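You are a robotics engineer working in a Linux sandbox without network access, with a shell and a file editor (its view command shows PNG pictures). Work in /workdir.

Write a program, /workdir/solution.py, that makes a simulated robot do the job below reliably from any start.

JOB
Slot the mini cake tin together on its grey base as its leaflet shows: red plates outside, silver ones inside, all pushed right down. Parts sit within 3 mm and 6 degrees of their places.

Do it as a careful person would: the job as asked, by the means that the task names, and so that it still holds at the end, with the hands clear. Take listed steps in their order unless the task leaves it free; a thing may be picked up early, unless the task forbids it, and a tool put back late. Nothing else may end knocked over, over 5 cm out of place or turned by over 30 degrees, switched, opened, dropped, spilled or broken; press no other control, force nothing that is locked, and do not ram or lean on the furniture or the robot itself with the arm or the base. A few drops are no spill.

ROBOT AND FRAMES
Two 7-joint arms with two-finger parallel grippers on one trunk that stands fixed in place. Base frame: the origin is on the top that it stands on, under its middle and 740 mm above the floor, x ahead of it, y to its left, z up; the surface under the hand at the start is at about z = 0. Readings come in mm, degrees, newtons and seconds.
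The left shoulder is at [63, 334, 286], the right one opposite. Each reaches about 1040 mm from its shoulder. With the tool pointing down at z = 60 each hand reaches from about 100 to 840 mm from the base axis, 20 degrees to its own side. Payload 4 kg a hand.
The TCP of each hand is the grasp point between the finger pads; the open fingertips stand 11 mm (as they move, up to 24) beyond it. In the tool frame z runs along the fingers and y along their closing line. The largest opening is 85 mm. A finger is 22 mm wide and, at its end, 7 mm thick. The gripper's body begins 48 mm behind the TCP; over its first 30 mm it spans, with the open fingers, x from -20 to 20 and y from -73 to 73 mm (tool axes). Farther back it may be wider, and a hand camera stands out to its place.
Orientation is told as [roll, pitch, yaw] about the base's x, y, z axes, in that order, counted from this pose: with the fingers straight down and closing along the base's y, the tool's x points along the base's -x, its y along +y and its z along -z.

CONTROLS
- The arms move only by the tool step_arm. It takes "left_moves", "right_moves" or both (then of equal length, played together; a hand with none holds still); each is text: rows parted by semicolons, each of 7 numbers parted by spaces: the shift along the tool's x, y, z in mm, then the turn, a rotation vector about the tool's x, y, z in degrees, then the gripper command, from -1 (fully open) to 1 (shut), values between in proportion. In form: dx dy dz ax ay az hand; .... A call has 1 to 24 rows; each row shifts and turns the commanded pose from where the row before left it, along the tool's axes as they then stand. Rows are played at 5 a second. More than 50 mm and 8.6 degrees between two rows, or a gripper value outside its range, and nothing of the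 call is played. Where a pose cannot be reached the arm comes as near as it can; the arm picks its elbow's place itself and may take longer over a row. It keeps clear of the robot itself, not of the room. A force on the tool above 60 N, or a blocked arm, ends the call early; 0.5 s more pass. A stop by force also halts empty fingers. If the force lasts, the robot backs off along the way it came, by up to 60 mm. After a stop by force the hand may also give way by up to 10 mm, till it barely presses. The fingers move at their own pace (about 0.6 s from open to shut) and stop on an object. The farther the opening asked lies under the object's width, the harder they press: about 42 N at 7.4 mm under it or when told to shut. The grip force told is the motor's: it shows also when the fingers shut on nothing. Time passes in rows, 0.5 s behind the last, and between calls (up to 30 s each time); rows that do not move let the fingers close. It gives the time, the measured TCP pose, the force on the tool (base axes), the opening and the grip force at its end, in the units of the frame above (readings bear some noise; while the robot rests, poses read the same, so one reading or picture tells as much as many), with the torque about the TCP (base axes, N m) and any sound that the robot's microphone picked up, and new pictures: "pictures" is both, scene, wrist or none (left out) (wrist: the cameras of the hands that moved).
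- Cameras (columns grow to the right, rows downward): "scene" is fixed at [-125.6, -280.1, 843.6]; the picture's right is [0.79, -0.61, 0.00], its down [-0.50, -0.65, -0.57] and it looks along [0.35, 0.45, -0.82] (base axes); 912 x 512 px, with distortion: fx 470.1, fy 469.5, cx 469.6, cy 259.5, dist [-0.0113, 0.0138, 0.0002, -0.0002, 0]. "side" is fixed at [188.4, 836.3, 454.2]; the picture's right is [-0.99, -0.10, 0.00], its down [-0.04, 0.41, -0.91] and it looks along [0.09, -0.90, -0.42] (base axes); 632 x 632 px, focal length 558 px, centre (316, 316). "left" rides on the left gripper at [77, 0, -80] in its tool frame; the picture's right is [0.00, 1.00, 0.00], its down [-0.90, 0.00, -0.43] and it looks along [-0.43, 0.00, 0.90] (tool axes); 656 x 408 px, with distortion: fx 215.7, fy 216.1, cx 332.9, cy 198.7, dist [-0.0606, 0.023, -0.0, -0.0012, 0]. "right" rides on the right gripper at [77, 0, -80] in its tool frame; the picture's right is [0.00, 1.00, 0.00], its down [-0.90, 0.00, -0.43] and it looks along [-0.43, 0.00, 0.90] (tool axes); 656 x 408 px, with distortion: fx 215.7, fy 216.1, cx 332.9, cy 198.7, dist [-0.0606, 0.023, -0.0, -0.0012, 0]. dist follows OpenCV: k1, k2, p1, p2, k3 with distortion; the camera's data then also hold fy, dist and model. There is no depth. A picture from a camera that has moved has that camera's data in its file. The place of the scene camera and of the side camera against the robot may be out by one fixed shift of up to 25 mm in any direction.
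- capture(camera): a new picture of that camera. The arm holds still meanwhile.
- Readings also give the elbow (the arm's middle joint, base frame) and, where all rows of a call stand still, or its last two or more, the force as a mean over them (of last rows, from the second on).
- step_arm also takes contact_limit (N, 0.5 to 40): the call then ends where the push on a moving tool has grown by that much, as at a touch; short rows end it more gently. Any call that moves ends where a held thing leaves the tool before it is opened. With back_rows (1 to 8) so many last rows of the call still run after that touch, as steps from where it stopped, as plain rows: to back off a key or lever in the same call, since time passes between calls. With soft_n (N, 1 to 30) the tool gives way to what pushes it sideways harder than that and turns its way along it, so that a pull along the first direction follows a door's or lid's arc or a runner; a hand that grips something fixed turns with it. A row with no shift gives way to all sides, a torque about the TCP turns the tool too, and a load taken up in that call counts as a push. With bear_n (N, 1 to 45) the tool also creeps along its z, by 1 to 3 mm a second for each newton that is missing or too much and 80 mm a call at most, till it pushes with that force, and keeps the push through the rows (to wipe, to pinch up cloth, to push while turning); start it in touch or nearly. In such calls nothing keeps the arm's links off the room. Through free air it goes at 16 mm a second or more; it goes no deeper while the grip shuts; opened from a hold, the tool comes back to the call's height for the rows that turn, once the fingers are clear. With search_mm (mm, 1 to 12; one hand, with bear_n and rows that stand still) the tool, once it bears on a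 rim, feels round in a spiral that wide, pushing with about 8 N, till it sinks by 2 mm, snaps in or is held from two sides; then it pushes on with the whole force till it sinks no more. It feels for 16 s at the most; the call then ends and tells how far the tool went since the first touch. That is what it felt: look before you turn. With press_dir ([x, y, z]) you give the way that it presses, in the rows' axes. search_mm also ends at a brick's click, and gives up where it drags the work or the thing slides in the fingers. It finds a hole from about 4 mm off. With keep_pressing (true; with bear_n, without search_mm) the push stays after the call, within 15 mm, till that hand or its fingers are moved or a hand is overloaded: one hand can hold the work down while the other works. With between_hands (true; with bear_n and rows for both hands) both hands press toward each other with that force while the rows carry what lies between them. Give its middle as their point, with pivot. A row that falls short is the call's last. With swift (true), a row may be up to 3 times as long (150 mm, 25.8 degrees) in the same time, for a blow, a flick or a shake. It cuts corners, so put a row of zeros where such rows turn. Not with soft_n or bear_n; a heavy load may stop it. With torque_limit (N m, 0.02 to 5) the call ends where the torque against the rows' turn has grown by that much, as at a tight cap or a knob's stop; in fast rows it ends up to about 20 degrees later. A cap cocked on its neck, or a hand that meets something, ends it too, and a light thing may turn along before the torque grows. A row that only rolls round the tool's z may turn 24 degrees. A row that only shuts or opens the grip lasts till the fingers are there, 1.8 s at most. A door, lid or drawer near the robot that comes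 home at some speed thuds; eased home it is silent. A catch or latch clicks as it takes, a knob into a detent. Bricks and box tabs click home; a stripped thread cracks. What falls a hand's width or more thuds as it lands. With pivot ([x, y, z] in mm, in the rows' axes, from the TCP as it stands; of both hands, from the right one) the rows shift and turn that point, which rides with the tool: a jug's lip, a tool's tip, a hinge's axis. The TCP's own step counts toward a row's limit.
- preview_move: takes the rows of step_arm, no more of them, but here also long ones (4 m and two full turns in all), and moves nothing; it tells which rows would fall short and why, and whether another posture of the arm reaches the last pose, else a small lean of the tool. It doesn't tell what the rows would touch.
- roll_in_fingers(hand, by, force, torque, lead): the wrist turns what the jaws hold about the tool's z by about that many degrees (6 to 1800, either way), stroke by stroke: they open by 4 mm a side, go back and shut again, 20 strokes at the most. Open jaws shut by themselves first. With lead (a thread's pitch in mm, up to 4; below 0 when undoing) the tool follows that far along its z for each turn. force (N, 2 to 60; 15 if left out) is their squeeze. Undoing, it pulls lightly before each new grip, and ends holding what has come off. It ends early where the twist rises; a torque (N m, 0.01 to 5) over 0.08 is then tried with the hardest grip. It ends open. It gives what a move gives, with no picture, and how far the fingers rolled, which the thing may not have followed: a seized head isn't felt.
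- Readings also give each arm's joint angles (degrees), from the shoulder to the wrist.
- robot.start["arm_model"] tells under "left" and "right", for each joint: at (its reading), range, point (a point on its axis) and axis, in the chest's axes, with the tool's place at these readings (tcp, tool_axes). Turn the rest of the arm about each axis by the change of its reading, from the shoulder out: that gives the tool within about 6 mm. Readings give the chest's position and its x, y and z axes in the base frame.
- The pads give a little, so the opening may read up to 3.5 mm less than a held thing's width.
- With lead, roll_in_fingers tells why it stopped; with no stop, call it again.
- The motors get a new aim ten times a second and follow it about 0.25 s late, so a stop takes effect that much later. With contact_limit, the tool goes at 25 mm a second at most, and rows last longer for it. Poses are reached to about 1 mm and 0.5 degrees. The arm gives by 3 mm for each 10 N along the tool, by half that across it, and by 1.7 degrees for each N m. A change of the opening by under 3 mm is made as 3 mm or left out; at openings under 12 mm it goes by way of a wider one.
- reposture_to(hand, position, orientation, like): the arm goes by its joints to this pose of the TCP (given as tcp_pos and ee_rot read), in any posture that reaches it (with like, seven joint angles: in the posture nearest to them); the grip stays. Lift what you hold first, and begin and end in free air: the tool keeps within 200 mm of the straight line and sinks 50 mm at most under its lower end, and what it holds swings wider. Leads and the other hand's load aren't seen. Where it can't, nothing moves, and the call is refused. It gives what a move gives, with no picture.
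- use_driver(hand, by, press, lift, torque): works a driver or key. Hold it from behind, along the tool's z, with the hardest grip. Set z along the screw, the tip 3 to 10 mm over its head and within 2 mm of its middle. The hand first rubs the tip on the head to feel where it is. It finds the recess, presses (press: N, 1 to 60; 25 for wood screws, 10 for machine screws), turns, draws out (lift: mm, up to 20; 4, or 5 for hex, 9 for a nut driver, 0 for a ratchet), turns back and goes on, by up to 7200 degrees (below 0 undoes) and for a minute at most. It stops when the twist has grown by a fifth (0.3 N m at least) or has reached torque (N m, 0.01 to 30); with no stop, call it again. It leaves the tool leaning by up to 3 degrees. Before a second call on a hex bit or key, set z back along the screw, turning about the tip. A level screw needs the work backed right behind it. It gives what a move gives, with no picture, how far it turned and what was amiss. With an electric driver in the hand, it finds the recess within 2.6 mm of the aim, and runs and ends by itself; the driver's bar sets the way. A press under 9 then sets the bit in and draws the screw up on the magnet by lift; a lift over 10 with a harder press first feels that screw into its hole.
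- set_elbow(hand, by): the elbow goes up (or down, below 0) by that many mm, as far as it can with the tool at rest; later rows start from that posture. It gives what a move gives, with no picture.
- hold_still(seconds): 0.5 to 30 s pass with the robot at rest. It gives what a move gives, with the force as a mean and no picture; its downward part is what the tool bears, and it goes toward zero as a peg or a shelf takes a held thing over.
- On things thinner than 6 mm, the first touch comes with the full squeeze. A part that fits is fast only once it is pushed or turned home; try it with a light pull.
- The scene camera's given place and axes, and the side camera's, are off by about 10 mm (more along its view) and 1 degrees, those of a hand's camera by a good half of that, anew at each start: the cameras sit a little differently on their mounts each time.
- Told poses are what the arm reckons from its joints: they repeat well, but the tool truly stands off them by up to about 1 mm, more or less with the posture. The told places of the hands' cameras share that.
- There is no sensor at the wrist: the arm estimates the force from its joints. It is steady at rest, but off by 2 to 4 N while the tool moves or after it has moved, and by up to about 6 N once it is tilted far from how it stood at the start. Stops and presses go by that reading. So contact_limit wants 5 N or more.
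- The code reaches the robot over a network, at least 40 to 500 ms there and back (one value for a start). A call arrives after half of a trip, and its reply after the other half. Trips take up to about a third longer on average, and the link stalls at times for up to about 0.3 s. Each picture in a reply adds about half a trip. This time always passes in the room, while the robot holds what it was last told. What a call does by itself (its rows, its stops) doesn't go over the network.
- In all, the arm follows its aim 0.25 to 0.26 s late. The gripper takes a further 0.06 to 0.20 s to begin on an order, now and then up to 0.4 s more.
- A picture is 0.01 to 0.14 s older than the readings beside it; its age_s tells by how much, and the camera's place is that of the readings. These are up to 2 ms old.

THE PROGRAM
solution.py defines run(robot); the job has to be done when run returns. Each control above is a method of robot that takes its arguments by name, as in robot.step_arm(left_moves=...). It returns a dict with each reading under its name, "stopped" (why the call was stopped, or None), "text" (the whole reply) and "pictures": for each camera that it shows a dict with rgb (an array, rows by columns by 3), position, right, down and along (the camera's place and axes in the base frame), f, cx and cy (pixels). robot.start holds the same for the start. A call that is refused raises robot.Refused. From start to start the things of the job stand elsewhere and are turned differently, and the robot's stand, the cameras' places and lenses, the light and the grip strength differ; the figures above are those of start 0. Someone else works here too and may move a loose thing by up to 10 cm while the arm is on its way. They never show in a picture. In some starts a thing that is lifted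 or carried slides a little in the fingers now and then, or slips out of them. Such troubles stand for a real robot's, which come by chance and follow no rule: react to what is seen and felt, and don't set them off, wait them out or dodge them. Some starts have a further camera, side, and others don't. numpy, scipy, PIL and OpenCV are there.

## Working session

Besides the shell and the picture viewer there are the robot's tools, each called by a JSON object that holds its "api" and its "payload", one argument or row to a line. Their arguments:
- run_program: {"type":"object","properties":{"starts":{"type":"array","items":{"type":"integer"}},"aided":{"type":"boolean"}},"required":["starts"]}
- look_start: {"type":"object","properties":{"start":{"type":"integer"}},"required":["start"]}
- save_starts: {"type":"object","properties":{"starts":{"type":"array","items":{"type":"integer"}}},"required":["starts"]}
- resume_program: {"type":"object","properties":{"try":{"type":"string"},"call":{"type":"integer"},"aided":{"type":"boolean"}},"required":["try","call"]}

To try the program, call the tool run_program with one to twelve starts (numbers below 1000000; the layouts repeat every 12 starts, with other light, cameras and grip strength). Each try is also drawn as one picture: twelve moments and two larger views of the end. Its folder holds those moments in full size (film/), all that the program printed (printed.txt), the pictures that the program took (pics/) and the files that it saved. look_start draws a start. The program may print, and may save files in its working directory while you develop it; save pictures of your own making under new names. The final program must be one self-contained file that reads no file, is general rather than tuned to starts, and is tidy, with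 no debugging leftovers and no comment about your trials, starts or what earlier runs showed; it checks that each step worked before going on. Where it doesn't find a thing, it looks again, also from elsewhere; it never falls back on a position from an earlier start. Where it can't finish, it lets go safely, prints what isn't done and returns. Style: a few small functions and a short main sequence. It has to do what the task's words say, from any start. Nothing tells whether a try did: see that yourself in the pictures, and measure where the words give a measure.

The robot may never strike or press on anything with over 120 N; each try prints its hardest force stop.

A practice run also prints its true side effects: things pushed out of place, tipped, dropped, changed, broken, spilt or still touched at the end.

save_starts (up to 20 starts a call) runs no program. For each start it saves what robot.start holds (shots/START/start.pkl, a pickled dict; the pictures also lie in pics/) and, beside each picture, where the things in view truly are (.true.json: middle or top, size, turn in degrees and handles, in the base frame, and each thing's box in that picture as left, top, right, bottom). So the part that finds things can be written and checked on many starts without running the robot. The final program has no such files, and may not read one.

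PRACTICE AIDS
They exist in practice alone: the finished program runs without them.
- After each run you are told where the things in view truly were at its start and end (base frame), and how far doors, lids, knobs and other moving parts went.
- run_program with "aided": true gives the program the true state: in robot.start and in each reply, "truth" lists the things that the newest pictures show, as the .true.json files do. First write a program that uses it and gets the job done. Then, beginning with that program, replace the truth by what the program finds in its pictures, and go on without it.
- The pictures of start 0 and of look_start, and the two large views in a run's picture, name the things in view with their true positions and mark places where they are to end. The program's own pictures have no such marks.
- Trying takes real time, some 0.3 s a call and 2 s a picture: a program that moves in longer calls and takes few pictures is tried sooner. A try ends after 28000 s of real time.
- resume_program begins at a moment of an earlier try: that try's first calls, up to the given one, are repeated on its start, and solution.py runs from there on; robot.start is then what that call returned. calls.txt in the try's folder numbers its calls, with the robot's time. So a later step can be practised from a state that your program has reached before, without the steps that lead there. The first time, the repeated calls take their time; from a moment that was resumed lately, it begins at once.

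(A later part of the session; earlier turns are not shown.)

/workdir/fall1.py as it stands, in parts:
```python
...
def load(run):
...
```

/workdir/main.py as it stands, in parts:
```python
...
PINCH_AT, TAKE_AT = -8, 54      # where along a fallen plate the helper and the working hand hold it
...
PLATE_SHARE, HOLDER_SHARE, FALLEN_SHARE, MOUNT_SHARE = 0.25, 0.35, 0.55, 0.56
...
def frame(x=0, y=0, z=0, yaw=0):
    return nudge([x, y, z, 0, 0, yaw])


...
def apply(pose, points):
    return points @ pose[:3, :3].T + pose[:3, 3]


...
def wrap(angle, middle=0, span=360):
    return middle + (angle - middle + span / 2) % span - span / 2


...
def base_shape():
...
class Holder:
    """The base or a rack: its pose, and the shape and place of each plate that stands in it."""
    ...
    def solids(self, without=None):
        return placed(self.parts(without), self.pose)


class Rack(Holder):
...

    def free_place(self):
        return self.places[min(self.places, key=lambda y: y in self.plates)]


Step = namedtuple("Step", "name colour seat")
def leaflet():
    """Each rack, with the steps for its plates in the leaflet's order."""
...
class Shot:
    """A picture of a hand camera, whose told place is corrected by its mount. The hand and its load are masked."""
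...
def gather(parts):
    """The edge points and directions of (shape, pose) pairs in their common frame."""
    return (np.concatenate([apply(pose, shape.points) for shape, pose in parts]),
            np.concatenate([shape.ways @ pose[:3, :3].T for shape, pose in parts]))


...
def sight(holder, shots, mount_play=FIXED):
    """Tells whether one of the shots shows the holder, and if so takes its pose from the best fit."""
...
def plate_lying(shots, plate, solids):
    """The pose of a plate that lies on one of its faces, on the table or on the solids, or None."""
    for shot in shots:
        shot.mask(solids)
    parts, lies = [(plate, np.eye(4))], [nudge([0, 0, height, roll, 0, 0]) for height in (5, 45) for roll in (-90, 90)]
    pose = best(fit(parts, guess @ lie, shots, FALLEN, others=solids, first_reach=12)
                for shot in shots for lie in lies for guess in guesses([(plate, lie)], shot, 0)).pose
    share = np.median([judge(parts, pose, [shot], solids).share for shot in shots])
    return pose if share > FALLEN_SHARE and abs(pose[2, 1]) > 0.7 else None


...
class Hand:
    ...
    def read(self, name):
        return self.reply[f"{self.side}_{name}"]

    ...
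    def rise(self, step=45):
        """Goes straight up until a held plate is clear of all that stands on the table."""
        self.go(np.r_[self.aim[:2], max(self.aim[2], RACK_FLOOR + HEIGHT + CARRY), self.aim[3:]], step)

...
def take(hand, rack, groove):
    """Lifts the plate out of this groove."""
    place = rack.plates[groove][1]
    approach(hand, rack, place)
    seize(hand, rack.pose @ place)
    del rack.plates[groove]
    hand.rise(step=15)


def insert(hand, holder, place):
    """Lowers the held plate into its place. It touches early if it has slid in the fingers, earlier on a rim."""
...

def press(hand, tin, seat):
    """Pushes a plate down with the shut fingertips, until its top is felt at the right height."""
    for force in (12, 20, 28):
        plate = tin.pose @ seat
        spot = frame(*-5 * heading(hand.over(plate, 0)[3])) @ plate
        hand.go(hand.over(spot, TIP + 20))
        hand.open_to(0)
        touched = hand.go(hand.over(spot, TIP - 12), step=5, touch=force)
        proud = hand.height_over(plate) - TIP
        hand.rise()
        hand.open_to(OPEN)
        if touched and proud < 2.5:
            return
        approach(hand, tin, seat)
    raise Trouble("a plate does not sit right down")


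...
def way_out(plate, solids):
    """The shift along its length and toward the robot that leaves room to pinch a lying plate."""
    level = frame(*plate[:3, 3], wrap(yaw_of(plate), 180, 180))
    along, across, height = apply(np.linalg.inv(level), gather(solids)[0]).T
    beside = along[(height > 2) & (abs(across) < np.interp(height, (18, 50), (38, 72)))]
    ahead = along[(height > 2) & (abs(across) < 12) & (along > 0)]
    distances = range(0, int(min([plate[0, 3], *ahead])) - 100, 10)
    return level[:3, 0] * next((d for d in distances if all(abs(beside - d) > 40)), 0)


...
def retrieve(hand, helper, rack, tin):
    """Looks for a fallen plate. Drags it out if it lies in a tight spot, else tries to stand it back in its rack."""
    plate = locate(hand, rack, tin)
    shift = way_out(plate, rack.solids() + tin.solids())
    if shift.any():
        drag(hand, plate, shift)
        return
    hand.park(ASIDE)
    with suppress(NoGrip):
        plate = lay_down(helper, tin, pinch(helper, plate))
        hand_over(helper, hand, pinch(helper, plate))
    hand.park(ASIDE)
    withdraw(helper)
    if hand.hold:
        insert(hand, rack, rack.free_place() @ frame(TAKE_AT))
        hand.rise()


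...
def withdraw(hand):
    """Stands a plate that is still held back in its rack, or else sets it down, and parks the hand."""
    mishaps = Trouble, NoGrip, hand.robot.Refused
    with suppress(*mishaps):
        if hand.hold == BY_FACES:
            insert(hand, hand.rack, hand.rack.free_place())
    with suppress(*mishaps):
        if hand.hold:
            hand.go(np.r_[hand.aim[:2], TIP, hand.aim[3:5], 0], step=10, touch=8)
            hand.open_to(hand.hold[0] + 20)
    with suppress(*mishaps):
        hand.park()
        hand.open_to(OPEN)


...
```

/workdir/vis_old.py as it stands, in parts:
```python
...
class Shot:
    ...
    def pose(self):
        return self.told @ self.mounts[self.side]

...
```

{"api": "run_program", "payload": {
  "starts": [36,37,38,39,40,41,42,43,44,45,46,47],
  "aided": true
}}

```text
start 36: the program ran to its end; ended at 587 s after 241 calls; force stops 0; side effects: none; picture: runs/043_start36/film.png
truly, at the start (base frame, mm): cake tin base middle [293.0, 81.0, 13.0], turned -13.0 degrees; long tin side middle [258.0, 324.0, 32.0], turned 20.0 degrees; long tin divider middle [246.0, 356.0, 32.0], turned 20.0 degrees; long tin divider middle [281.0, 260.0, 32.0], turned 20.0 degrees; long tin side middle [269.0, 292.0, 32.0], turned 20.0 degrees; short tin side middle [267.0, -188.0, 32.0], turned -24.0 degrees; short tin divider middle [239.0, -250.0, 32.0], turned -24.0 degrees; short tin divider middle [281.0, -157.0, 32.0], turned -24.0 degrees; short tin divider middle [253.0, -219.0, 32.0], turned -24.0 degrees; short tin side middle [295.0, -126.0, 32.0], turned -24.0 degrees; mini cake tin leaflet middle [602.0, 195.0, 133.0], turned -94.0 degrees; short plate rack middle [267.0, -188.0, 12.0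], turned -24.0 degrees; long plate rack middle [263.0, 308.0, 12.0], turned 20.0 degrees; pusher middle [320.0, -345.0, 42.0], turned -90.0 degrees; pusher middle [321.0, -416.0, 42.0], turned -90.0 degrees; pusher block middle [320.0, -380.0, 16.0], turned -90.0 degrees
truly, at the end (base frame, mm): cake tin base middle [293.0, 81.0, 13.0], turned -13.0 degrees; long tin side middle [310.0, 154.0, 28.0], turned -13.0 degrees; long tin divider middle [288.0, 56.0, 28.0], turned -13.0 degrees; long tin divider middle [299.0, 105.0, 28.0], turned -13.0 degrees; long tin side middle [277.0, 7.0, 28.0], turned -13.0 degrees; short tin side middle [268.0, -185.0, 32.0], turned -25.0 degrees; short tin divider middle [342.0, 70.0, 28.0], turned 77.0 degrees; short tin divider middle [294.0, 81.0, 28.0], turned 77.0 degrees; short tin divider middle [245.0, 92.0, 28.0], turned 77.0 degrees; short tin side middle [381.0, 36.0, 76.0], turned 65.0 degrees; pusher middle [320.0, -345.0, 42.0], turned -90.0 degrees; pusher middle [321.0, -416.0, 42.0], turned -90.0 degrees; pusher block middle [320.0, -380.0, 16.0], turned -90.0 degrees; push pop tube middle [230.0, -335.0, 33.0], turned -90.0 degrees; push pop tube middle [230.0, -420.0, 33.0], turned -90.0 degrees; long plate rack middle [262.0, 312.0, 12.0], turned 20.0 degrees
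DROP plate 8 row 11 of 13
Stopped: a plate from the rack of short plates is not found where it could be picked up.
Not done: short red plate at -100 mm, short red plate at 100 mm
416s SLIPPED at right [ 299.5 -125.4  138.8 -205. ]
473s LYING None [35. 30. 29.]
496s LYING None [36. 22. 35.]
523s LYING None [25. 32. 36.]
552s LYING None [41. 53. 30.]
t=586 fakes=0 pics=57 ins=[-0.5 -0.6 3.4 0.0 5.1 8.6 0.0] press=[-5.5 0.2 0.5 0.8 0.4 0.6 0.6] grasp=[]

start 37: the program ran to its end; ended at 577 s after 286 calls; force stops 0; side effects: none; picture: runs/043_start37/film.png
truly, at the start (base frame, mm): cake tin base middle [290.0, 12.0, 13.0], turned -86.0 degrees; long tin side middle [290.0, 267.0, 32.0], turned -3.0 degrees; long tin divider middle [292.0, 301.0, 32.0], turned -3.0 degrees; long tin divider middle [286.0, 199.0, 32.0], turned -3.0 degrees; long tin side middle [288.0, 233.0, 32.0], turned -3.0 degrees; short tin side middle [236.0, -225.0, 32.0], turned -2.0 degrees; short tin divider middle [234.0, -293.0, 32.0], turned -2.0 degrees; short tin divider middle [238.0, -191.0, 32.0], turned -2.0 degrees; short tin divider middle [235.0, -259.0, 32.0], turned -2.0 degrees; short tin side middle [239.0, -157.0, 32.0], turned -2.0 degrees; mini cake tin leaflet middle [572.0, 101.0, 133.0], turned -96.0 degrees; pusher middle [320.0, -395.0, 42.0], turned -90.0 degrees; long plate rack middle [289.0, 250.0, 12.0], turned -3.0 degrees; pusher middle [321.0, -466.0, 42.0], turned -90.0 degrees; pusher block middle [320.0, -430.0, 16.0], turned -90.0 degrees; short plate rack middle [236.0, -225.0, 12.0], turned -2.0 degrees
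truly, at the end (base frame, mm): cake tin base middle [290.0, 12.0, 13.0], turned -86.0 degrees; long tin side middle [365.0, 18.0, 28.0], turned -86.0 degrees; long tin divider middle [265.0, 11.0, 28.0], turned -86.0 degrees; long tin divider middle [315.0, 15.0, 28.0], turned -86.0 degrees; long tin side middle [216.0, 8.0, 28.0], turned -86.0 degrees; short tin side middle [297.0, -87.0, 28.0], turned 4.0 degrees; short tin divider middle [294.0, -37.0, 28.0], turned -176.0 degrees; short tin divider middle [291.0, 13.0, 28.0], turned 4.0 degrees; short tin divider middle [287.0, 63.0, 28.0], turned 4.0 degrees; short tin side middle [284.0, 112.0, 28.0], turned 4.0 degrees; pusher middle [320.0, -395.0, 42.0], turned -90.0 degrees; pusher middle [321.0, -466.0, 42.0], turned -90.0 degrees; push pop tube middle [230.0, -385.0, 33.0], turned -90.0 degrees; pusher block middle [320.0, -430.0, 16.0], turned -90.0 degrees; push pop tube middle [230.0, -470.0, 33.0], turned -90.0 degrees; long plate rack middle [289.0, 250.0, 12.0], turned -3.0 degrees
DROP plate 6 row 4 of 6
The tin is together.
328s LYING (array([282.7, -76.7,  52.8]), 4, np.float64(-1.0)) [85. 83. 79.]
328s WAY [-0. -0.  0.]
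371s PINCH 8.1
396s PINCH 8.9
t=576 fakes=0 pics=53 ins=[0.2 0.2 0.3 0.6 -0.1 -0.2 0.5 -0.1 -0.2 0.1] press=[1.2 0.7 0.9 1.1 0.5 0.7 0.7 0.6 0.5] grasp=[]

start 38: the program ran to its end; ended at 534 s after 225 calls; force stops 0; side effects: none; picture: runs/043_start38/film.png
truly, at the start (base frame, mm): cake tin base middle [345.0, 74.0, 13.0], turned 75.0 degrees; long tin side middle [337.0, 326.0, 32.0], turned 0.0 degrees; long tin divider middle [337.0, 360.0, 32.0], turned 0.0 degrees; long tin divider middle [337.0, 258.0, 32.0], turned 0.0 degrees; long tin side middle [337.0, 292.0, 32.0], turned 0.0 degrees; short tin side middle [247.0, -193.0, 32.0], turned -5.0 degrees; short tin divider middle [241.0, -261.0, 32.0], turned -5.0 degrees; short tin divider middle [250.0, -159.0, 32.0], turned -5.0 degrees; short tin divider middle [244.0, -227.0, 32.0], turned -5.0 degrees; short tin side middle [253.0, -125.0, 32.0], turned -5.0 degrees; pusher middle [320.0, -345.0, 42.0], turned -90.0 degrees; short plate rack middle [247.0, -193.0, 12.0], turned -5.0 degrees; mini cake tin leaflet middle [602.0, 155.0, 133.0], turned -90.0 degrees; long plate rack middle [337.0, 309.0, 12.0], turned 0.0 degrees; pusher middle [321.0, -416.0, 42.0], turned -90.0 degrees; pusher block middle [320.0, -380.0, 16.0], turned -90.0 degrees
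truly, at the end (base frame, mm): cake tin base middle [348.0, 79.0, 13.0], turned 75.0 degrees; long tin side middle [275.0, 98.0, 28.0], turned -105.0 degrees; long tin divider middle [372.0, 74.0, 28.0], turned -105.0 degrees; long tin divider middle [322.0, 86.0, 28.0], turned -105.0 degrees; long tin side middle [420.0, 60.0, 28.0], turned -105.0 degrees; short tin side middle [247.0, -191.0, 32.0], turned -5.0 degrees; short tin divider middle [261.0, -193.0, 45.0], turned -5.0 degrees; short tin divider middle [250.0, -158.0, 32.0], turned -5.0 degrees; short tin divider middle [244.0, -226.0, 32.0], turned -5.0 degrees; short tin side middle [253.0, -124.0, 32.0], turned -5.0 degrees; pusher middle [320.0, -345.0, 42.0], turned -90.0 degrees; pusher middle [321.0, -416.0, 42.0], turned -90.0 degrees; pusher block middle [320.0, -380.0, 16.0], turned -90.0 degrees; push pop tube middle [230.0, -335.0, 33.0], turned -90.0 degrees; push pop tube middle [230.0, -420.0, 33.0], turned -90.0 degrees; long plate rack middle [337.0, 313.0, 12.0], turned 0.0 degrees
DROP plate 5 row 1 of 8
Stopped: a plate from the rack of short plates is not found where it could be picked up.
Not done: short silver plate at 0 mm, short silver plate at -50 mm, short silver plate at 50 mm, short red plate at -100 mm, short red plate at 100 mm
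286s LYING None [ 0.  0. 49.]
308s LYING None [ 0. 42. 51.]
334s LYING None [39. 50. 27.]
359s LYING (array([325. , -25.7,  10. ]), -15, np.float64(0.97)) [59. 63. 53.]
359s WAY [-0.  0.  0.]
401s MISSED left [313.3 -37.9  28.7]
432s LYING None [52. 62. 13.]
455s LYING None [ 0. 42. 60.]
480s LYING None [39. 48. 30.]
505s LYING None [80. 41. 42.]
t=534 fakes=0 pics=60 ins=[-0.2 -0.4 -0.4 8.3] press=[0.4 0.7 0.7 0.7] grasp=[]

start 39: the program ran to its end; ended at 717 s after 330 calls; force stops 0; side effects: none; picture: runs/043_start39/film.png
truly, at the start (base frame, mm): cake tin base middle [318.0, 40.0, 13.0], turned 177.0 degrees; long tin side middle [340.0, 271.0, 32.0], turned -4.0 degrees; long tin divider middle [343.0, 305.0, 32.0], turned -4.0 degrees; long tin divider middle [336.0, 203.0, 32.0], turned -4.0 degrees; long tin side middle [338.0, 237.0, 32.0], turned -4.0 degrees; short tin side middle [383.0, -189.0, 32.0], turned -8.0 degrees; short tin divider middle [373.0, -257.0, 32.0], turned -8.0 degrees; short tin divider middle [388.0, -156.0, 32.0], turned -8.0 degrees; short tin divider middle [378.0, -223.0, 32.0], turned -8.0 degrees; short tin side middle [393.0, -122.0, 32.0], turned -8.0 degrees; short plate rack middle [383.0, -189.0, 12.0], turned -8.0 degrees; pusher middle [320.0, -345.0, 42.0], turned -90.0 degrees; mini cake tin leaflet middle [608.0, 30.0, 133.0], turned -89.0 degrees; pusher middle [321.0, -416.0, 42.0], turned -90.0 degrees; long plate rack middle [339.0, 254.0, 12.0], turned -4.0 degrees; pusher block middle [320.0, -380.0, 16.0], turned -90.0 degrees
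truly, at the end (base frame, mm): cake tin base middle [318.0, 40.0, 13.0], turned 177.0 degrees; long tin side middle [323.0, 115.0, 28.0], turned -3.0 degrees; long tin divider middle [317.0, 15.0, 28.0], turned 177.0 degrees; long tin divider middle [320.0, 65.0, 28.0], turned -3.0 degrees; long tin side middle [314.0, -35.0, 28.0], turned -3.0 degrees; short tin side middle [219.0, 45.0, 28.0], turned 87.0 degrees; short tin divider middle [318.0, 40.0, 28.0], turned 87.0 degrees; short tin divider middle [269.0, 42.0, 28.0], turned 87.0 degrees; short tin divider middle [368.0, 37.0, 28.0], turned 87.0 degrees; short tin side middle [419.0, 34.0, 28.0], turned 87.0 degrees; pusher middle [320.0, -345.0, 42.0], turned -90.0 degrees; pusher middle [321.0, -416.0, 42.0], turned -90.0 degrees; pusher block middle [320.0, -380.0, 16.0], turned -90.0 degrees; push pop tube middle [230.0, -335.0, 33.0], turned -90.0 degrees; push pop tube middle [230.0, -420.0, 33.0], turned -90.0 degrees; long plate rack middle [339.0, 252.0, 12.0], turned -3.0 degrees
DROP plate 1 row 2 of 7
The tin is together.
169s LYING (array([332.3, 161.7,   1.7]), -4, np.float64(1.0)) [83. 86. 86.]
169s WAY [-179.5   13.1    0. ]
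218s LYING (array([155.1, 173.8,   1.8]), -4, np.float64(1.0)) [83. 68. 78.]
218s WAY [-0.  0.  0.]
262s PINCH 21.8
289s PINCH 8.6
354s SLIPPED at left [ 350.3  303.1  114.9 -183.3]
437s SLIPPED at left [ 343.1  235.3  126.1 -183.3]
t=717 fakes=0 pics=65 ins=[-0.4 -0.3 -0.4 -1.2 -0.2 0.3 0.2 0.1 7.9 0.3] press=[0.8 0.6 0.9 0.8 0.0 0.4 0.5 0.2 0.4] grasp=[]

start 40: the program ran to its end; ended at 717 s after 362 calls; force stops 0; side effects: none; picture: runs/043_start40/film.png
truly, at the start (base frame, mm): cake tin base middle [292.0, 91.0, 13.0], turned 154.0 degrees; long tin side middle [303.0, 375.0, 32.0], turned 4.0 degrees; long tin divider middle [301.0, 409.0, 32.0], turned 4.0 degrees; long tin divider middle [308.0, 307.0, 32.0], turned 4.0 degrees; long tin side middle [305.0, 341.0, 32.0], turned 4.0 degrees; short tin side middle [372.0, -152.0, 32.0], turned -6.0 degrees; short tin divider middle [365.0, -220.0, 32.0], turned -6.0 degrees; short tin divider middle [375.0, -118.0, 32.0], turned -6.0 degrees; short tin divider middle [369.0, -186.0, 32.0], turned -6.0 degrees; short tin side middle [378.0, -85.0, 32.0], turned -6.0 degrees; short plate rack middle [372.0, -152.0, 12.0], turned -6.0 degrees; mini cake tin leaflet middle [602.0, 64.0, 133.0], turned -91.0 degrees; long plate rack middle [304.0, 358.0, 12.0], turned 4.0 degrees; pusher middle [320.0, -345.0, 42.0], turned -90.0 degrees; pusher middle [321.0, -416.0, 42.0], turned -90.0 degrees; pusher block middle [320.0, -380.0, 16.0], turned -90.0 degrees
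truly, at the end (base frame, mm): cake tin base middle [292.0, 91.0, 13.0], turned 154.0 degrees; long tin side middle [326.0, 158.0, 28.0], turned -26.0 degrees; long tin divider middle [304.0, 113.0, 28.0], turned -26.0 degrees; long tin divider middle [282.0, 68.0, 28.0], turned -26.0 degrees; long tin side middle [260.0, 23.0, 28.0], turned -26.0 degrees; short tin side middle [383.0, 47.0, 28.0], turned -116.0 degrees; short tin divider middle [292.0, 91.0, 28.0], turned 64.0 degrees; short tin divider middle [337.0, 68.0, 28.0], turned 64.0 degrees; short tin divider middle [248.0, 112.0, 28.0], turned 64.0 degrees; short tin side middle [203.0, 135.0, 28.0], turned 64.0 degrees; pusher middle [320.0, -345.0, 42.0], turned -90.0 degrees; pusher middle [321.0, -416.0, 42.0], turned -90.0 degrees; pusher block middle [320.0, -380.0, 16.0], turned -90.0 degrees; push pop tube middle [230.0, -335.0, 33.0], turned -90.0 degrees; long plate rack middle [304.0, 358.0, 12.0], turned 4.0 degrees; push pop tube middle [230.0, -420.0, 33.0], turned -90.0 degrees
DROP plate 8 row 2 of 9
The tin is together.
366s LYING (array([ 320.8, -132.8,   25. ]), 6, np.float64(-1.0)) [80. 81. 75.]
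366s WAY [-39.8  -4.1   0. ]
410s LYING (array([ 291.8, -135.6,   20.1]), 6, np.float64(-0.98)) [78. 77. 75.]
410s WAY [-29.8  -3.1   0. ]
453s LYING (array([ 267.7, -138.5,   16.9]), 6, np.float64(-0.98)) [77. 74. 73.]
453s WAY [-10.  -1.   0.]
495s LYING (array([ 258.6, -138.7,   15.3]), 6, np.float64(-0.99)) [77. 74. 72.]
495s WAY [-10.  -1.   0.]
538s LYING (array([ 249.7, -139.4,   14.7]), 5, np.float64(-0.99)) [78. 72. 67.]
538s WAY [-0. -0.  0.]
580s PINCH 8.1
598s PINCH 8.3
t=717 fakes=0 pics=77 ins=[-0.5 -0.2 0.3 -0.7 -0.2 5.5 0.0 0.7 0.1 -0.1] press=[0.6 0.6 0.5 0.7 0.4 0.7 0.6 0.6 0.7] grasp=[]

start 41: the program ran to its end; ended at 641 s after 318 calls; force stops 0; side effects: none; picture: runs/043_start41/film.png
truly, at the start (base frame, mm): cake tin base middle [252.0, 24.0, 13.0], turned -76.0 degrees; long tin side middle [253.0, 322.0, 32.0], turned 4.0 degrees; long tin divider middle [251.0, 356.0, 32.0], turned 4.0 degrees; long tin divider middle [257.0, 254.0, 32.0], turned 4.0 degrees; long tin side middle [255.0, 288.0, 32.0], turned 4.0 degrees; short tin side middle [316.0, -233.0, 32.0], turned 9.0 degrees; short tin divider middle [327.0, -300.0, 32.0], turned 9.0 degrees; short tin divider middle [311.0, -199.0, 32.0], turned 9.0 degrees; short tin divider middle [322.0, -266.0, 32.0], turned 9.0 degrees; short tin side middle [305.0, -166.0, 32.0], turned 9.0 degrees; mini cake tin leaflet middle [515.0, 54.0, 133.0], turned -88.0 degrees; short plate rack middle [316.0, -233.0, 12.0], turned 9.0 degrees; pusher middle [270.0, -395.0, 42.0], turned -90.0 degrees; long plate rack middle [254.0, 305.0, 12.0], turned 4.0 degrees; pusher middle [271.0, -466.0, 42.0], turned -90.0 degrees; pusher block middle [270.0, -430.0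, 16.0], turned -90.0 degrees
truly, at the end (base frame, mm): cake tin base middle [252.0, 24.0, 13.0], turned -76.0 degrees; long tin side middle [325.0, 42.0, 28.0], turned 104.0 degrees; long tin divider middle [277.0, 30.0, 28.0], turned -76.0 degrees; long tin divider middle [228.0, 18.0, 28.0], turned -76.0 degrees; long tin side middle [179.0, 6.0, 28.0], turned -76.0 degrees; short tin side middle [229.0, 121.0, 28.0], turned 14.0 degrees; short tin divider middle [264.0, -24.0, 28.0], turned 14.0 degrees; short tin divider middle [253.0, 24.0, 28.0], turned 14.0 degrees; short tin divider middle [241.0, 72.0, 28.0], turned 14.0 degrees; short tin side middle [276.0, -73.0, 28.0], turned 14.0 degrees; pusher middle [270.0, -395.0, 42.0], turned -90.0 degrees; pusher middle [271.0, -466.0, 42.0], turned -90.0 degrees; pusher block middle [270.0, -430.0, 16.0], turned -90.0 degrees; long plate rack middle [254.0, 304.0, 12.0], turned 3.0 degrees; push pop tube middle [180.0, -385.0, 33.0], turned -90.0 degrees; short plate rack middle [317.0, -240.0, 12.0], turned 9.0 degrees
DROP plate 4 row 6 of 10
The tin is together.
249s LYING (array([298.4, 112.8,  22. ]), -59, np.float64(0.99)) [80. 82. 78.]
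249s WAY [-0.  0.  0.]
290s SLIPPED at right [302.2 103.6 127.5 -57.7]
320s LYING (array([305.9, 117.5,  21.7]), -60, np.float64(0.99)) [83. 80. 81.]
320s WAY [-0.  0.  0.]
361s PINCH 8.2
384s PINCH 8.9
t=641 fakes=0 pics=59 ins=[0.1 0.1 0.3 0.8 0.2 0.1 0.0 -0.3 0.5 -0.1] press=[1.1 0.9 1.1 0.9 0.7 0.7 0.7 0.7 0.5] grasp=[]

start 42: the program ran to its end; ended at 691 s after 365 calls; force stops 0; side effects: none; picture: runs/043_start42/film.png
truly, at the start (base frame, mm): cake tin base middle [302.0, 70.0, 13.0], turned -173.0 degrees; long tin side middle [347.0, 329.0, 32.0], turned -13.0 degrees; long tin divider middle [354.0, 362.0, 32.0], turned -13.0 degrees; long tin divider middle [331.0, 263.0, 32.0], turned -13.0 degrees; long tin side middle [339.0, 296.0, 32.0], turned -13.0 degrees; short tin side middle [381.0, -188.0, 32.0], turned -39.0 degrees; short tin divider middle [339.0, -241.0, 32.0], turned -39.0 degrees; short tin divider middle [403.0, -161.0, 32.0], turned -39.0 degrees; short tin divider middle [360.0, -214.0, 32.0], turned -39.0 degrees; short tin side middle [424.0, -135.0, 32.0], turned -39.0 degrees; short plate rack middle [381.0, -188.0, 12.0], turned -39.0 degrees; pusher middle [320.0, -345.0, 42.0], turned -90.0 degrees; mini cake tin leaflet middle [610.0, 97.0, 133.0], turned -89.0 degrees; long plate rack middle [343.0, 313.0, 12.0], turned -13.0 degrees; pusher middle [321.0, -416.0, 42.0], turned -90.0 degrees; pusher block middle [320.0, -380.0, 16.0], turned -90.0 degrees
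truly, at the end (base frame, mm): cake tin base middle [302.0, 70.0, 13.0], turned -173.0 degrees; long tin side middle [293.0, 144.0, 28.0], turned -173.0 degrees; long tin divider middle [306.0, 45.0, 28.0], turned 7.0 degrees; long tin divider middle [299.0, 95.0, 28.0], turned 7.0 degrees; long tin side middle [312.0, -5.0, 28.0], turned 7.0 degrees; short tin side middle [204.0, 57.0, 28.0], turned 97.0 degrees; short tin divider middle [253.0, 63.0, 28.0], turned 97.0 degrees; short tin divider middle [352.0, 76.0, 28.0], turned 97.0 degrees; short tin divider middle [302.0, 70.0, 28.0], turned 97.0 degrees; short tin side middle [402.0, 82.0, 28.0], turned 97.0 degrees; pusher middle [320.0, -345.0, 42.0], turned -90.0 degrees; pusher middle [321.0, -416.0, 42.0], turned -90.0 degrees; pusher block middle [320.0, -380.0, 16.0], turned -90.0 degrees; push pop tube middle [230.0, -335.0, 33.0], turned -90.0 degrees; push pop tube middle [230.0, -420.0, 33.0], turned -90.0 degrees; long plate rack middle [343.0, 313.0, 12.0], turned -13.0 degrees
DROP plate 4 row 2 of 5
The tin is together.
128s SLIPPED at left [ 359.3  361.   125.6 -193. ]
136s RELOOK rack of long plates share 0.59 gap 34.8
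138s RELOOK rack of long plates share 0.59 gap 34.6
177s SLIPPED at left [ 335.2  261.3  132.5 -193.1]
193s SLIPPED at left [ 334.6  261.8  114.1 -193. ]
280s LYING (array([312.1, 216.8,   0.5]), -7, np.float64(1.0)) [84. 83. 85.]
280s WAY [-89.4  10.7   0. ]
324s LYING (array([224.4, 227.6,   0.6]), -7, np.float64(1.0)) [85. 81. 83.]
324s WAY [-9.9  1.2  0. ]
362s LYING (array([215.1, 228.6,   0.5]), -7, np.float64(1.0)) [85. 76. 83.]
362s WAY [-0.  0.  0.]
406s PINCH 23.5
425s PINCH 8.5
t=691 fakes=0 pics=76 ins=[0.0 0.7 0.5 -1.2 -0.1 0.4 2.8 -0.1 0.2 0.2] press=[0.9 0.8 0.7 0.9 0.7 0.8 0.6 0.7 0.7] grasp=[]

start 43: the program ran to its end; ended at 619 s after 286 calls; force stops 0; side effects: none; picture: runs/043_start43/film.png
truly, at the start (base frame, mm): cake tin base middle [276.0, 76.0, 13.0], turned 27.0 degrees; long tin side middle [278.0, 376.0, 32.0], turned -2.0 degrees; long tin divider middle [279.0, 410.0, 32.0], turned -2.0 degrees; long tin divider middle [275.0, 308.0, 32.0], turned -2.0 degrees; long tin side middle [277.0, 342.0, 32.0], turned -2.0 degrees; short tin side middle [276.0, -179.0, 32.0], turned 15.0 degrees; short tin divider middle [293.0, -245.0, 32.0], turned 15.0 degrees; short tin divider middle [267.0, -147.0, 32.0], turned 15.0 degrees; short tin divider middle [284.0, -212.0, 32.0], turned 15.0 degrees; short tin side middle [258.0, -114.0, 32.0], turned 15.0 degrees; mini cake tin leaflet middle [590.0, 86.0, 133.0], turned -91.0 degrees; short plate rack middle [276.0, -179.0, 12.0], turned 15.0 degrees; long plate rack middle [277.0, 359.0, 12.0], turned -2.0 degrees; pusher middle [320.0, -345.0, 42.0], turned -90.0 degrees; pusher block middle [320.0, -380.0, 16.0], turned -90.0 degrees; push pop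 tube middle [230.0, -335.0, 33.0], turned -90.0 degrees
truly, at the end (base frame, mm): cake tin base middle [276.0, 77.0, 13.0], turned 27.0 degrees; long tin side middle [243.0, 143.0, 28.0], turned 27.0 degrees; long tin divider middle [265.0, 99.0, 28.0], turned 27.0 degrees; long tin divider middle [288.0, 54.0, 28.0], turned 27.0 degrees; long tin side middle [311.0, 10.0, 28.0], turned -153.0 degrees; short tin side middle [188.0, 31.0, 28.0], turned 117.0 degrees; short tin divider middle [277.0, 77.0, 28.0], turned 117.0 degrees; short tin divider middle [233.0, 54.0, 28.0], turned 117.0 degrees; short tin divider middle [322.0, 99.0, 28.0], turned 117.0 degrees; short tin side middle [366.0, 122.0, 28.0], turned 117.0 degrees; pusher middle [320.0, -345.0, 42.0], turned -90.0 degrees; pusher middle [321.0, -416.0, 42.0], turned -90.0 degrees; pusher block middle [320.0, -380.0, 16.0], turned -90.0 degrees; push pop tube middle [230.0, -335.0, 33.0], turned -90.0 degrees; push pop tube middle [230.0, -420.0, 33.0], turned -90.0 degrees; long plate rack middle [277.0, 360.0, 12.0], turned -3.0 degrees
DROP plate 3 row 3 of 8
The tin is together.
226s LYING (array([281.5, 188.4,  17.4]), 15, np.float64(0.99)) [85. 77. 81.]
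226s WAY [-0. -0.  0.]
270s PINCH 8.7
291s PINCH 8.7
t=619 fakes=0 pics=53 ins=[0.0 -0.4 0.4 7.7 7.8 0.6 0.6 -0.5 -0.3 1.1] press=[0.8 0.8 0.6 -1.1 0.6 0.7 0.5 0.5 0.5] grasp=[]

start 44: the program ran to its end; ended at 1024 s after 465 calls; force stops 0; side effects: none; picture: runs/043_start44/film.png
truly, at the start (base frame, mm): cake tin base middle [317.0, 65.0, 13.0], turned -84.0 degrees; long tin side middle [292.0, 353.0, 32.0], turned 0.0 degrees; long tin divider middle [292.0, 387.0, 32.0], turned 0.0 degrees; long tin divider middle [293.0, 285.0, 32.0], turned 0.0 degrees; long tin side middle [293.0, 319.0, 32.0], turned 0.0 degrees; short tin side middle [379.0, -206.0, 32.0], turned 15.0 degrees; short tin divider middle [397.0, -271.0, 32.0], turned 15.0 degrees; short tin divider middle [370.0, -173.0, 32.0], turned 15.0 degrees; short tin divider middle [388.0, -238.0, 32.0], turned 15.0 degrees; short tin side middle [361.0, -140.0, 32.0], turned 15.0 degrees; mini cake tin leaflet middle [563.0, 157.0, 133.0], turned -89.0 degrees; short plate rack middle [379.0, -206.0, 12.0], turned 15.0 degrees; long plate rack middle [293.0, 336.0, 12.0], turned 0.0 degrees; pusher middle [320.0, -345.0, 42.0], turned -90.0 degrees; pusher block middle [320.0, -380.0, 16.0], turned -90.0 degrees; pusher middle [321.0, -416.0, 42.0], turned -90.0 degrees
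truly, at the end (base frame, mm): cake tin base middle [317.0, 65.0, 13.0], turned -84.0 degrees; long tin side middle [392.0, 73.0, 28.0], turned -84.0 degrees; long tin divider middle [342.0, 68.0, 28.0], turned -84.0 degrees; long tin divider middle [292.0, 63.0, 28.0], turned -84.0 degrees; long tin side middle [243.0, 58.0, 28.0], turned -84.0 degrees; short tin side middle [327.0, -34.0, 28.0], turned -174.0 degrees; short tin divider middle [322.0, 16.0, 28.0], turned -174.0 degrees; short tin divider middle [317.0, 65.0, 28.0], turned 6.0 degrees; short tin divider middle [313.0, 115.0, 28.0], turned 6.0 degrees; short tin side middle [308.0, 164.0, 28.0], turned 6.0 degrees; pusher middle [320.0, -345.0, 42.0], turned -90.0 degrees; pusher middle [321.0, -416.0, 42.0], turned -90.0 degrees; pusher block middle [320.0, -380.0, 16.0], turned -90.0 degrees; push pop tube middle [230.0, -335.0, 33.0], turned -90.0 degrees; push pop tube middle [230.0, -420.0, 33.0], turned -90.0 degrees; long plate rack middle [293.0, 335.0, 12.0], turned 0.0 degrees
DROP plate 8 row 2 of 4
The tin is together.
315s SLIPPED at right [ 351.3  -88.8  137.4 -170.6]
338s LYING (array([ 368.8, -163.8,   25.6]), 15, np.float64(-1.0)) [80. 82. 79.]
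338s WAY [-125.4  -34.2    0. ]
388s LYING (array([ 289.9, -185.7,   21.5]), 15, np.float64(-0.98)) [82. 83. 83.]
388s WAY [-48.3 -13.    0. ]
434s LYING (array([ 267.3, -192.4,   17.9]), 15, np.float64(-0.98)) [84. 81. 84.]
434s WAY [-29.   -7.8   0. ]
480s LYING (array([ 238.3, -200.1,   14.8]), 15, np.float64(-0.99)) [85. 77. 82.]
480s WAY [-0. -0.  0.]
524s PINCH 9.1
550s PINCH 9.4
698s LYING (array([348.1, -94.2,   0.7]), 11, np.float64(-1.0)) [68. 77. 82.]
698s WAY [-127.4  -25.8    0. ]
744s LYING (array([ 221.4, -119.7,    0.9]), 11, np.float64(-1.0)) [73. 64. 64.]
744s WAY [-0. -0.  0.]
786s MISSED left [ 228.9 -118.3   27.7]
807s RELOOK rack of short plates share 0.61 gap 8.5
823s LYING (array([ 226.5, -144.2,    1. ]), 17, np.float64(-1.0)) [79. 66. 68.]
823s WAY [-0. -0.  0.]
870s PINCH 23.1
895s PINCH 9.3
t=1024 fakes=0 pics=94 ins=[2.1 -0.2 -0.2 0.0 -0.4 -0.4 -0.3 4.4 1.2 0.3 0.0] press=[0.9 1.1 0.6 0.6 0.4 0.9 0.7 0.9 0.7] grasp=[]

start 45: the program ran to its end; ended at 559 s after 287 calls; force stops 0; side effects: none; picture: runs/043_start45/film.png
truly, at the start (base frame, mm): cake tin base middle [303.0, 55.0, 13.0], turned -90.0 degrees; long tin side middle [329.0, 308.0, 32.0], turned -22.0 degrees; long tin divider middle [341.0, 339.0, 32.0], turned -22.0 degrees; long tin divider middle [303.0, 244.0, 32.0], turned -22.0 degrees; long tin side middle [316.0, 276.0, 32.0], turned -22.0 degrees; short tin side middle [226.0, -200.0, 32.0], turned 17.0 degrees; short tin divider middle [246.0, -265.0, 32.0], turned 17.0 degrees; short tin divider middle [215.0, -168.0, 32.0], turned 17.0 degrees; short tin divider middle [236.0, -233.0, 32.0], turned 17.0 degrees; short tin side middle [205.0, -135.0, 32.0], turned 17.0 degrees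; mini cake tin leaflet middle [567.0, 40.0, 133.0], turned -90.0 degrees; long plate rack middle [322.0, 292.0, 12.0], turned -22.0 degrees; short plate rack middle [226.0, -200.0, 12.0], turned 17.0 degrees; pusher middle [270.0, -395.0, 42.0], turned -90.0 degrees
truly, at the end (base frame, mm): cake tin base middle [303.0, 55.0, 13.0], turned -90.0 degrees; long tin side middle [228.0, 55.0, 28.0], turned -90.0 degrees; long tin divider middle [278.0, 55.0, 28.0], turned -90.0 degrees; long tin divider middle [328.0, 56.0, 28.0], turned -90.0 degrees; long tin side middle [378.0, 56.0, 28.0], turned -90.0 degrees; short tin side middle [303.0, -45.0, 28.0], turned -180.0 degrees; short tin divider middle [303.0, 55.0, 28.0], turned 0.0 degrees; short tin divider middle [303.0, 106.0, 28.0], turned 0.0 degrees; short tin divider middle [303.0, 5.0, 28.0], turned 0.0 degrees; short tin side middle [302.0, 155.0, 28.0], turned 0.0 degrees; pusher middle [270.0, -395.0, 42.0], turned -90.0 degrees; pusher middle [271.0, -466.0, 42.0], turned -90.0 degrees; pusher block middle [270.0, -430.0, 16.0], turned -90.0 degrees; long plate rack middle [321.0, 290.0, 12.0], turned -22.0 degrees; push pop tube middle [180.0, -385.0, 33.0], turned -90.0 degrees; push pop tube middle [180.0, -470.0, 33.0], turned -90.0 degrees
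DROP plate 9 row 1 of 4
The tin is together.
399s LYING (array([ 236.9, -109.3,   26.5]), 11, np.float64(-1.0)) [85. 74. 82.]
399s WAY [-0. -0.  0.]
441s PINCH 21.3
466s PINCH 8.9
t=559 fakes=0 pics=53 ins=[-0.4 -0.1 0.6 0.3 -0.3 4.6 0.3 0.4 -1.6 0.2] press=[0.8 0.8 0.8 0.5 0.6 0.4 0.3 0.4 0.7] grasp=[]

start 46: the program ran to its end; ended at 629 s after 326 calls; force stops 0; side effects: none; picture: runs/043_start46/film.png
truly, at the start (base frame, mm): cake tin base middle [295.0, 15.0, 13.0], turned -83.0 degrees; long tin side middle [234.0, 278.0, 32.0], turned -16.0 degrees; long tin divider middle [243.0, 311.0, 32.0], turned -16.0 degrees; long tin divider middle [215.0, 213.0, 32.0], turned -16.0 degrees; long tin side middle [225.0, 245.0, 32.0], turned -16.0 degrees; short tin side middle [345.0, -253.0, 32.0], turned -12.0 degrees; short tin divider middle [331.0, -319.0, 32.0], turned -12.0 degrees; short tin divider middle [352.0, -219.0, 32.0], turned -12.0 degrees; short tin divider middle [338.0, -286.0, 32.0], turned -12.0 degrees; short tin side middle [359.0, -186.0, 32.0], turned -12.0 degrees; mini cake tin leaflet middle [560.0, 64.0, 133.0], turned -88.0 degrees; short plate rack middle [345.0, -253.0, 12.0], turned -12.0 degrees; pusher middle [270.0, -395.0, 42.0], turned -90.0 degrees; pusher middle [271.0, -466.0, 42.0], turned -90.0 degrees; pusher block middle [270.0, -430.0, 16.0], turned -90.0 degrees; push pop leaflet middle [519.0, -630.0, 133.0], turned -90.0 degrees
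truly, at the end (base frame, mm): cake tin base middle [295.0, 15.0, 13.0], turned -83.0 degrees; long tin side middle [369.0, 24.0, 28.0], turned -83.0 degrees; long tin divider middle [319.0, 18.0, 28.0], turned -83.0 degrees; long tin divider middle [270.0, 12.0, 28.0], turned -83.0 degrees; long tin side middle [220.0, 6.0, 28.0], turned -83.0 degrees; short tin side middle [282.0, 114.0, 28.0], turned 7.0 degrees; short tin divider middle [294.0, 15.0, 28.0], turned 7.0 degrees; short tin divider middle [288.0, 65.0, 28.0], turned -173.0 degrees; short tin divider middle [301.0, -35.0, 28.0], turned 7.0 degrees; short tin side middle [306.0, -84.0, 28.0], turned 7.0 degrees; pusher middle [270.0, -395.0, 42.0], turned -90.0 degrees; pusher middle [271.0, -466.0, 42.0], turned -90.0 degrees; pusher block middle [270.0, -430.0, 16.0], turned -90.0 degrees; push pop tube middle [180.0, -385.0, 33.0], turned -90.0 degrees; short plate rack middle [344.0, -257.0, 12.0], turned -12.0 degrees; push pop tube middle [180.0, -470.0, 33.0], turned -90.0 degrees
DROP plate 7 row 2 of 7
The tin is together.
334s LYING (array([ 334.1, -123.3,   15.5]), 7, np.float64(-0.79)) [87. 81. 64.]
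334s WAY [-158.8  -19.5    0. ]
379s LYING (array([ 180.1, -143.3,    1.8]), -6, np.float64(-1.0)) [82. 62. 83.]
379s WAY [-9.9  1.1  0. ]
419s LYING (array([ 171.4, -142.2,    2. ]), -6, np.float64(-1.0)) [82. 63. 78.]
419s WAY [-0.  0.  0.]
462s PINCH 22.2
487s PINCH 8.8
t=629 fakes=0 pics=65 ins=[0.2 0.9 0.4 -0.4 -0.1 0.4 -0.4 -0.1 0.2 -0.1] press=[0.9 0.8 0.7 0.9 0.7 0.7 0.8 0.7 0.9] grasp=[]

start 47: the program ran to its end; ended at 560 s after 288 calls; force stops 0; side effects: none; picture: runs/043_start47/film.png
truly, at the start (base frame, mm): cake tin base middle [238.0, 25.0, 13.0], turned -83.0 degrees; long tin side middle [265.0, 297.0, 32.0], turned -21.0 degrees; long tin divider middle [278.0, 329.0, 32.0], turned -21.0 degrees; long tin divider middle [241.0, 234.0, 32.0], turned -21.0 degrees; long tin side middle [253.0, 265.0, 32.0], turned -21.0 degrees; short tin side middle [291.0, -230.0, 32.0], turned -14.0 degrees; short tin divider middle [274.0, -296.0, 32.0], turned -14.0 degrees; short tin divider middle [299.0, -197.0, 32.0], turned -14.0 degrees; short tin divider middle [282.0, -263.0, 32.0], turned -14.0 degrees; short tin side middle [307.0, -164.0, 32.0], turned -14.0 degrees; mini cake tin leaflet middle [516.0, -35.0, 133.0], turned -90.0 degrees; long plate rack middle [259.0, 281.0, 12.0], turned -21.0 degrees; short plate rack middle [291.0, -230.0, 12.0], turned -14.0 degrees; pusher middle [270.0, -395.0, 42.0], turned -90.0 degrees
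truly, at the end (base frame, mm): cake tin base middle [238.0, 25.0, 13.0], turned -83.0 degrees; long tin side middle [313.0, 35.0, 28.0], turned -83.0 degrees; long tin divider middle [263.0, 29.0, 28.0], turned -83.0 degrees; long tin divider middle [213.0, 22.0, 28.0], turned -83.0 degrees; long tin side middle [164.0, 16.0, 28.0], turned -83.0 degrees; short tin side middle [226.0, 124.0, 28.0], turned -173.0 degrees; short tin divider middle [238.0, 25.0, 28.0], turned 7.0 degrees; short tin divider middle [244.0, -24.0, 28.0], turned 7.0 degrees; short tin divider middle [232.0, 75.0, 28.0], turned 7.0 degrees; short tin side middle [250.0, -74.0, 28.0], turned 7.0 degrees; pusher middle [270.0, -395.0, 42.0], turned -90.0 degrees; pusher middle [271.0, -466.0, 42.0], turned -90.0 degrees; pusher block middle [270.0, -430.0, 16.0], turned -90.0 degrees; push pop tube middle [180.0, -385.0, 33.0], turned -90.0 degrees; long plate rack middle [259.0, 281.0, 12.0], turned -21.0 degrees; push pop tube middle [180.0, -470.0, 33.0], turned -90.0 degrees
DROP plate 9 row 5 of 9
The tin is together.
399s LYING (array([250.9,  17. ,  53.9]), -1, np.float64(-1.0)) [79. 76. 77.]
399s WAY [-0.  0.  0.]
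443s PINCH 20.6
468s PINCH 9.1
t=560 fakes=0 pics=53 ins=[-0.1 0.0 -0.2 0.2 -0.4 0.6 -0.5 -0.6 -0.5 0.3] press=[0.8 0.7 -0.7 0.7 0.9 0.7 0.7 0.6 0.5] grasp=[]
```

```bash
cd /workdir
python - <<'E'
s = open('main.py').read()
def swap(a, b):
    global s
    assert s.count(a) == 1, (s.count(a), a)
    s = s.replace(a, b)
swap('''
    def free_place(self):
        return self.places[min(self.places, key=lambda y: y in self.plates)]
''', '')
swap('''    del rack.plates[groove]
    hand.rise(step=15)
''', '''    hand.rise(step=15)
    del rack.plates[groove]
''')
swap('''def press(hand''', '''def put_back(hand, rack, offset=0):
    """Stands the plate, which is held this far from its middle, in a free groove of the rack."""
    groove = min(rack.places, key=lambda y: y in rack.plates)
    insert(hand, rack, rack.places[groove] @ frame(offset))
    rack.plates[groove] = rack.plate, rack.places[groove]
    hand.rise()


def press(hand''')
swap('''        insert(hand, rack, rack.free_place() @ frame(TAKE_AT))
        hand.rise()
''', '''        put_back(hand, rack, TAKE_AT)
''')
swap("insert(hand, hand.rack, hand.rack.free_place())", "put_back(hand, hand.rack)")
swap("all(abs(beside - d) > 40))", "all(abs(beside - d) > 40 + min(d, 15)))")
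swap('''    return pose if share > FALLEN_SHARE and abs(pose[2, 1]) > 0.7 else None
''', '''    along, height, across = apply(np.linalg.inv(pose), gather(solids)[0]).T
    covered = any((abs(along) < 60) & (abs(across) < 15) & (height * pose[2, 1] > 8))
    return pose if share > FALLEN_SHARE and abs(pose[2, 1]) > 0.7 and not covered else None
''')
open('main.py', 'w').write(s)
E
cat > fall5.py <<'E'
from fall1 import *
import main
# re-run plate_lying on the 'locate' surveys of whole runs, with models built from the truth
def models(truths):
    T = {}
    plan = leaflet(); long, short = plan; tin = Holder('base', base_shape())
    return long, short, tin
for run in sys.argv[1:]:
    P = pickle.load(open(f'runs/{run}/ex.pkl','rb'))
    idx = [i for i, p in enumerate(P) if p['tag'] == 'locate']
    known = {}
    for k in range(0, len(idx), 3):
        for p in P[:idx[k] + 3]:
            for t in p['truth'] or []:
                if 'rack' in t['name'] or 'base' in t['name']: known[t['name']] = t
        long, short, tin = models(None)
        for h, n in ((long, 'long plate rack'), (short, 'short plate rack'), (tin, 'cake tin base')):
            h.pose = frame(*known[n]['centre'][:2], 0, wrap(known[n]['yaw'], 0, 180)); h.plates = {}
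        rack = long if P[idx[k]]['side'] == 'left' else short
        seen = {tuple(t['centre']): t for p in P[idx[k] - 3:idx[k] + 3] for t in p['truth'] if t['name'].split()[1] == 'tin' and 'base' not in t['name']}
        lying = []
        for c, t in seen.items():
            shape = (long if t['name'].startswith('long') else short).plate
            h = {28: tin, 32: long if t['name'].startswith('long') else short}.get(c[2]) if t.get('tilt', 0) < 3 else None
            if h: h.plates[c] = shape, np.linalg.inv(h.pose) @ frame(*c, t['yaw'])
            else: lying.append(c)
        shots = [Shot(p, p['mount'], p['w'], False) for p in P[idx[k]:idx[k] + 3]]
        sight(tin, shots); solids = rack.solids() + tin.solids()
        r = plate_lying(shots, rack.plate, solids)
        print(run, round(P[idx[k]]['t']), lying, None if r is None else (r[:3, 3].round(), way_out(r, solids).round()), flush=True)
E
(python fall5.py 043_start38 043_start40 043_start41 043_start45 043_start47 > o1.txt &  python fall5.py 043_start44 043_start46 043_start43 043_start37 043_start39 043_start42 > o2.txt; wait); cat o1.txt o2.txt
```

```text
Traceback (most recent call last):
  File "/workdir/fall5.py", line 20, in <module>
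    seen = {tuple(t['centre']): t for p in P[idx[k] - 3:idx[k] + 3] for t in p['truth'] if t['name'].split()[1] == 'tin' and 'base' not in t['name']}
                                                                                           ~~~~~~~~~~~~~~~~~^^^
IndexError: list index out of range
Traceback (most recent call last):
  File "/workdir/fall5.py", line 20, in <module>
    seen = {tuple(t['centre']): t for p in P[idx[k] - 3:idx[k] + 3] for t in p['truth'] if t['name'].split()[1] == 'tin' and 'base' not in t['name']}
                                                                                           ~~~~~~~~~~~~~~~~~^^^
IndexError: list index out of range
```

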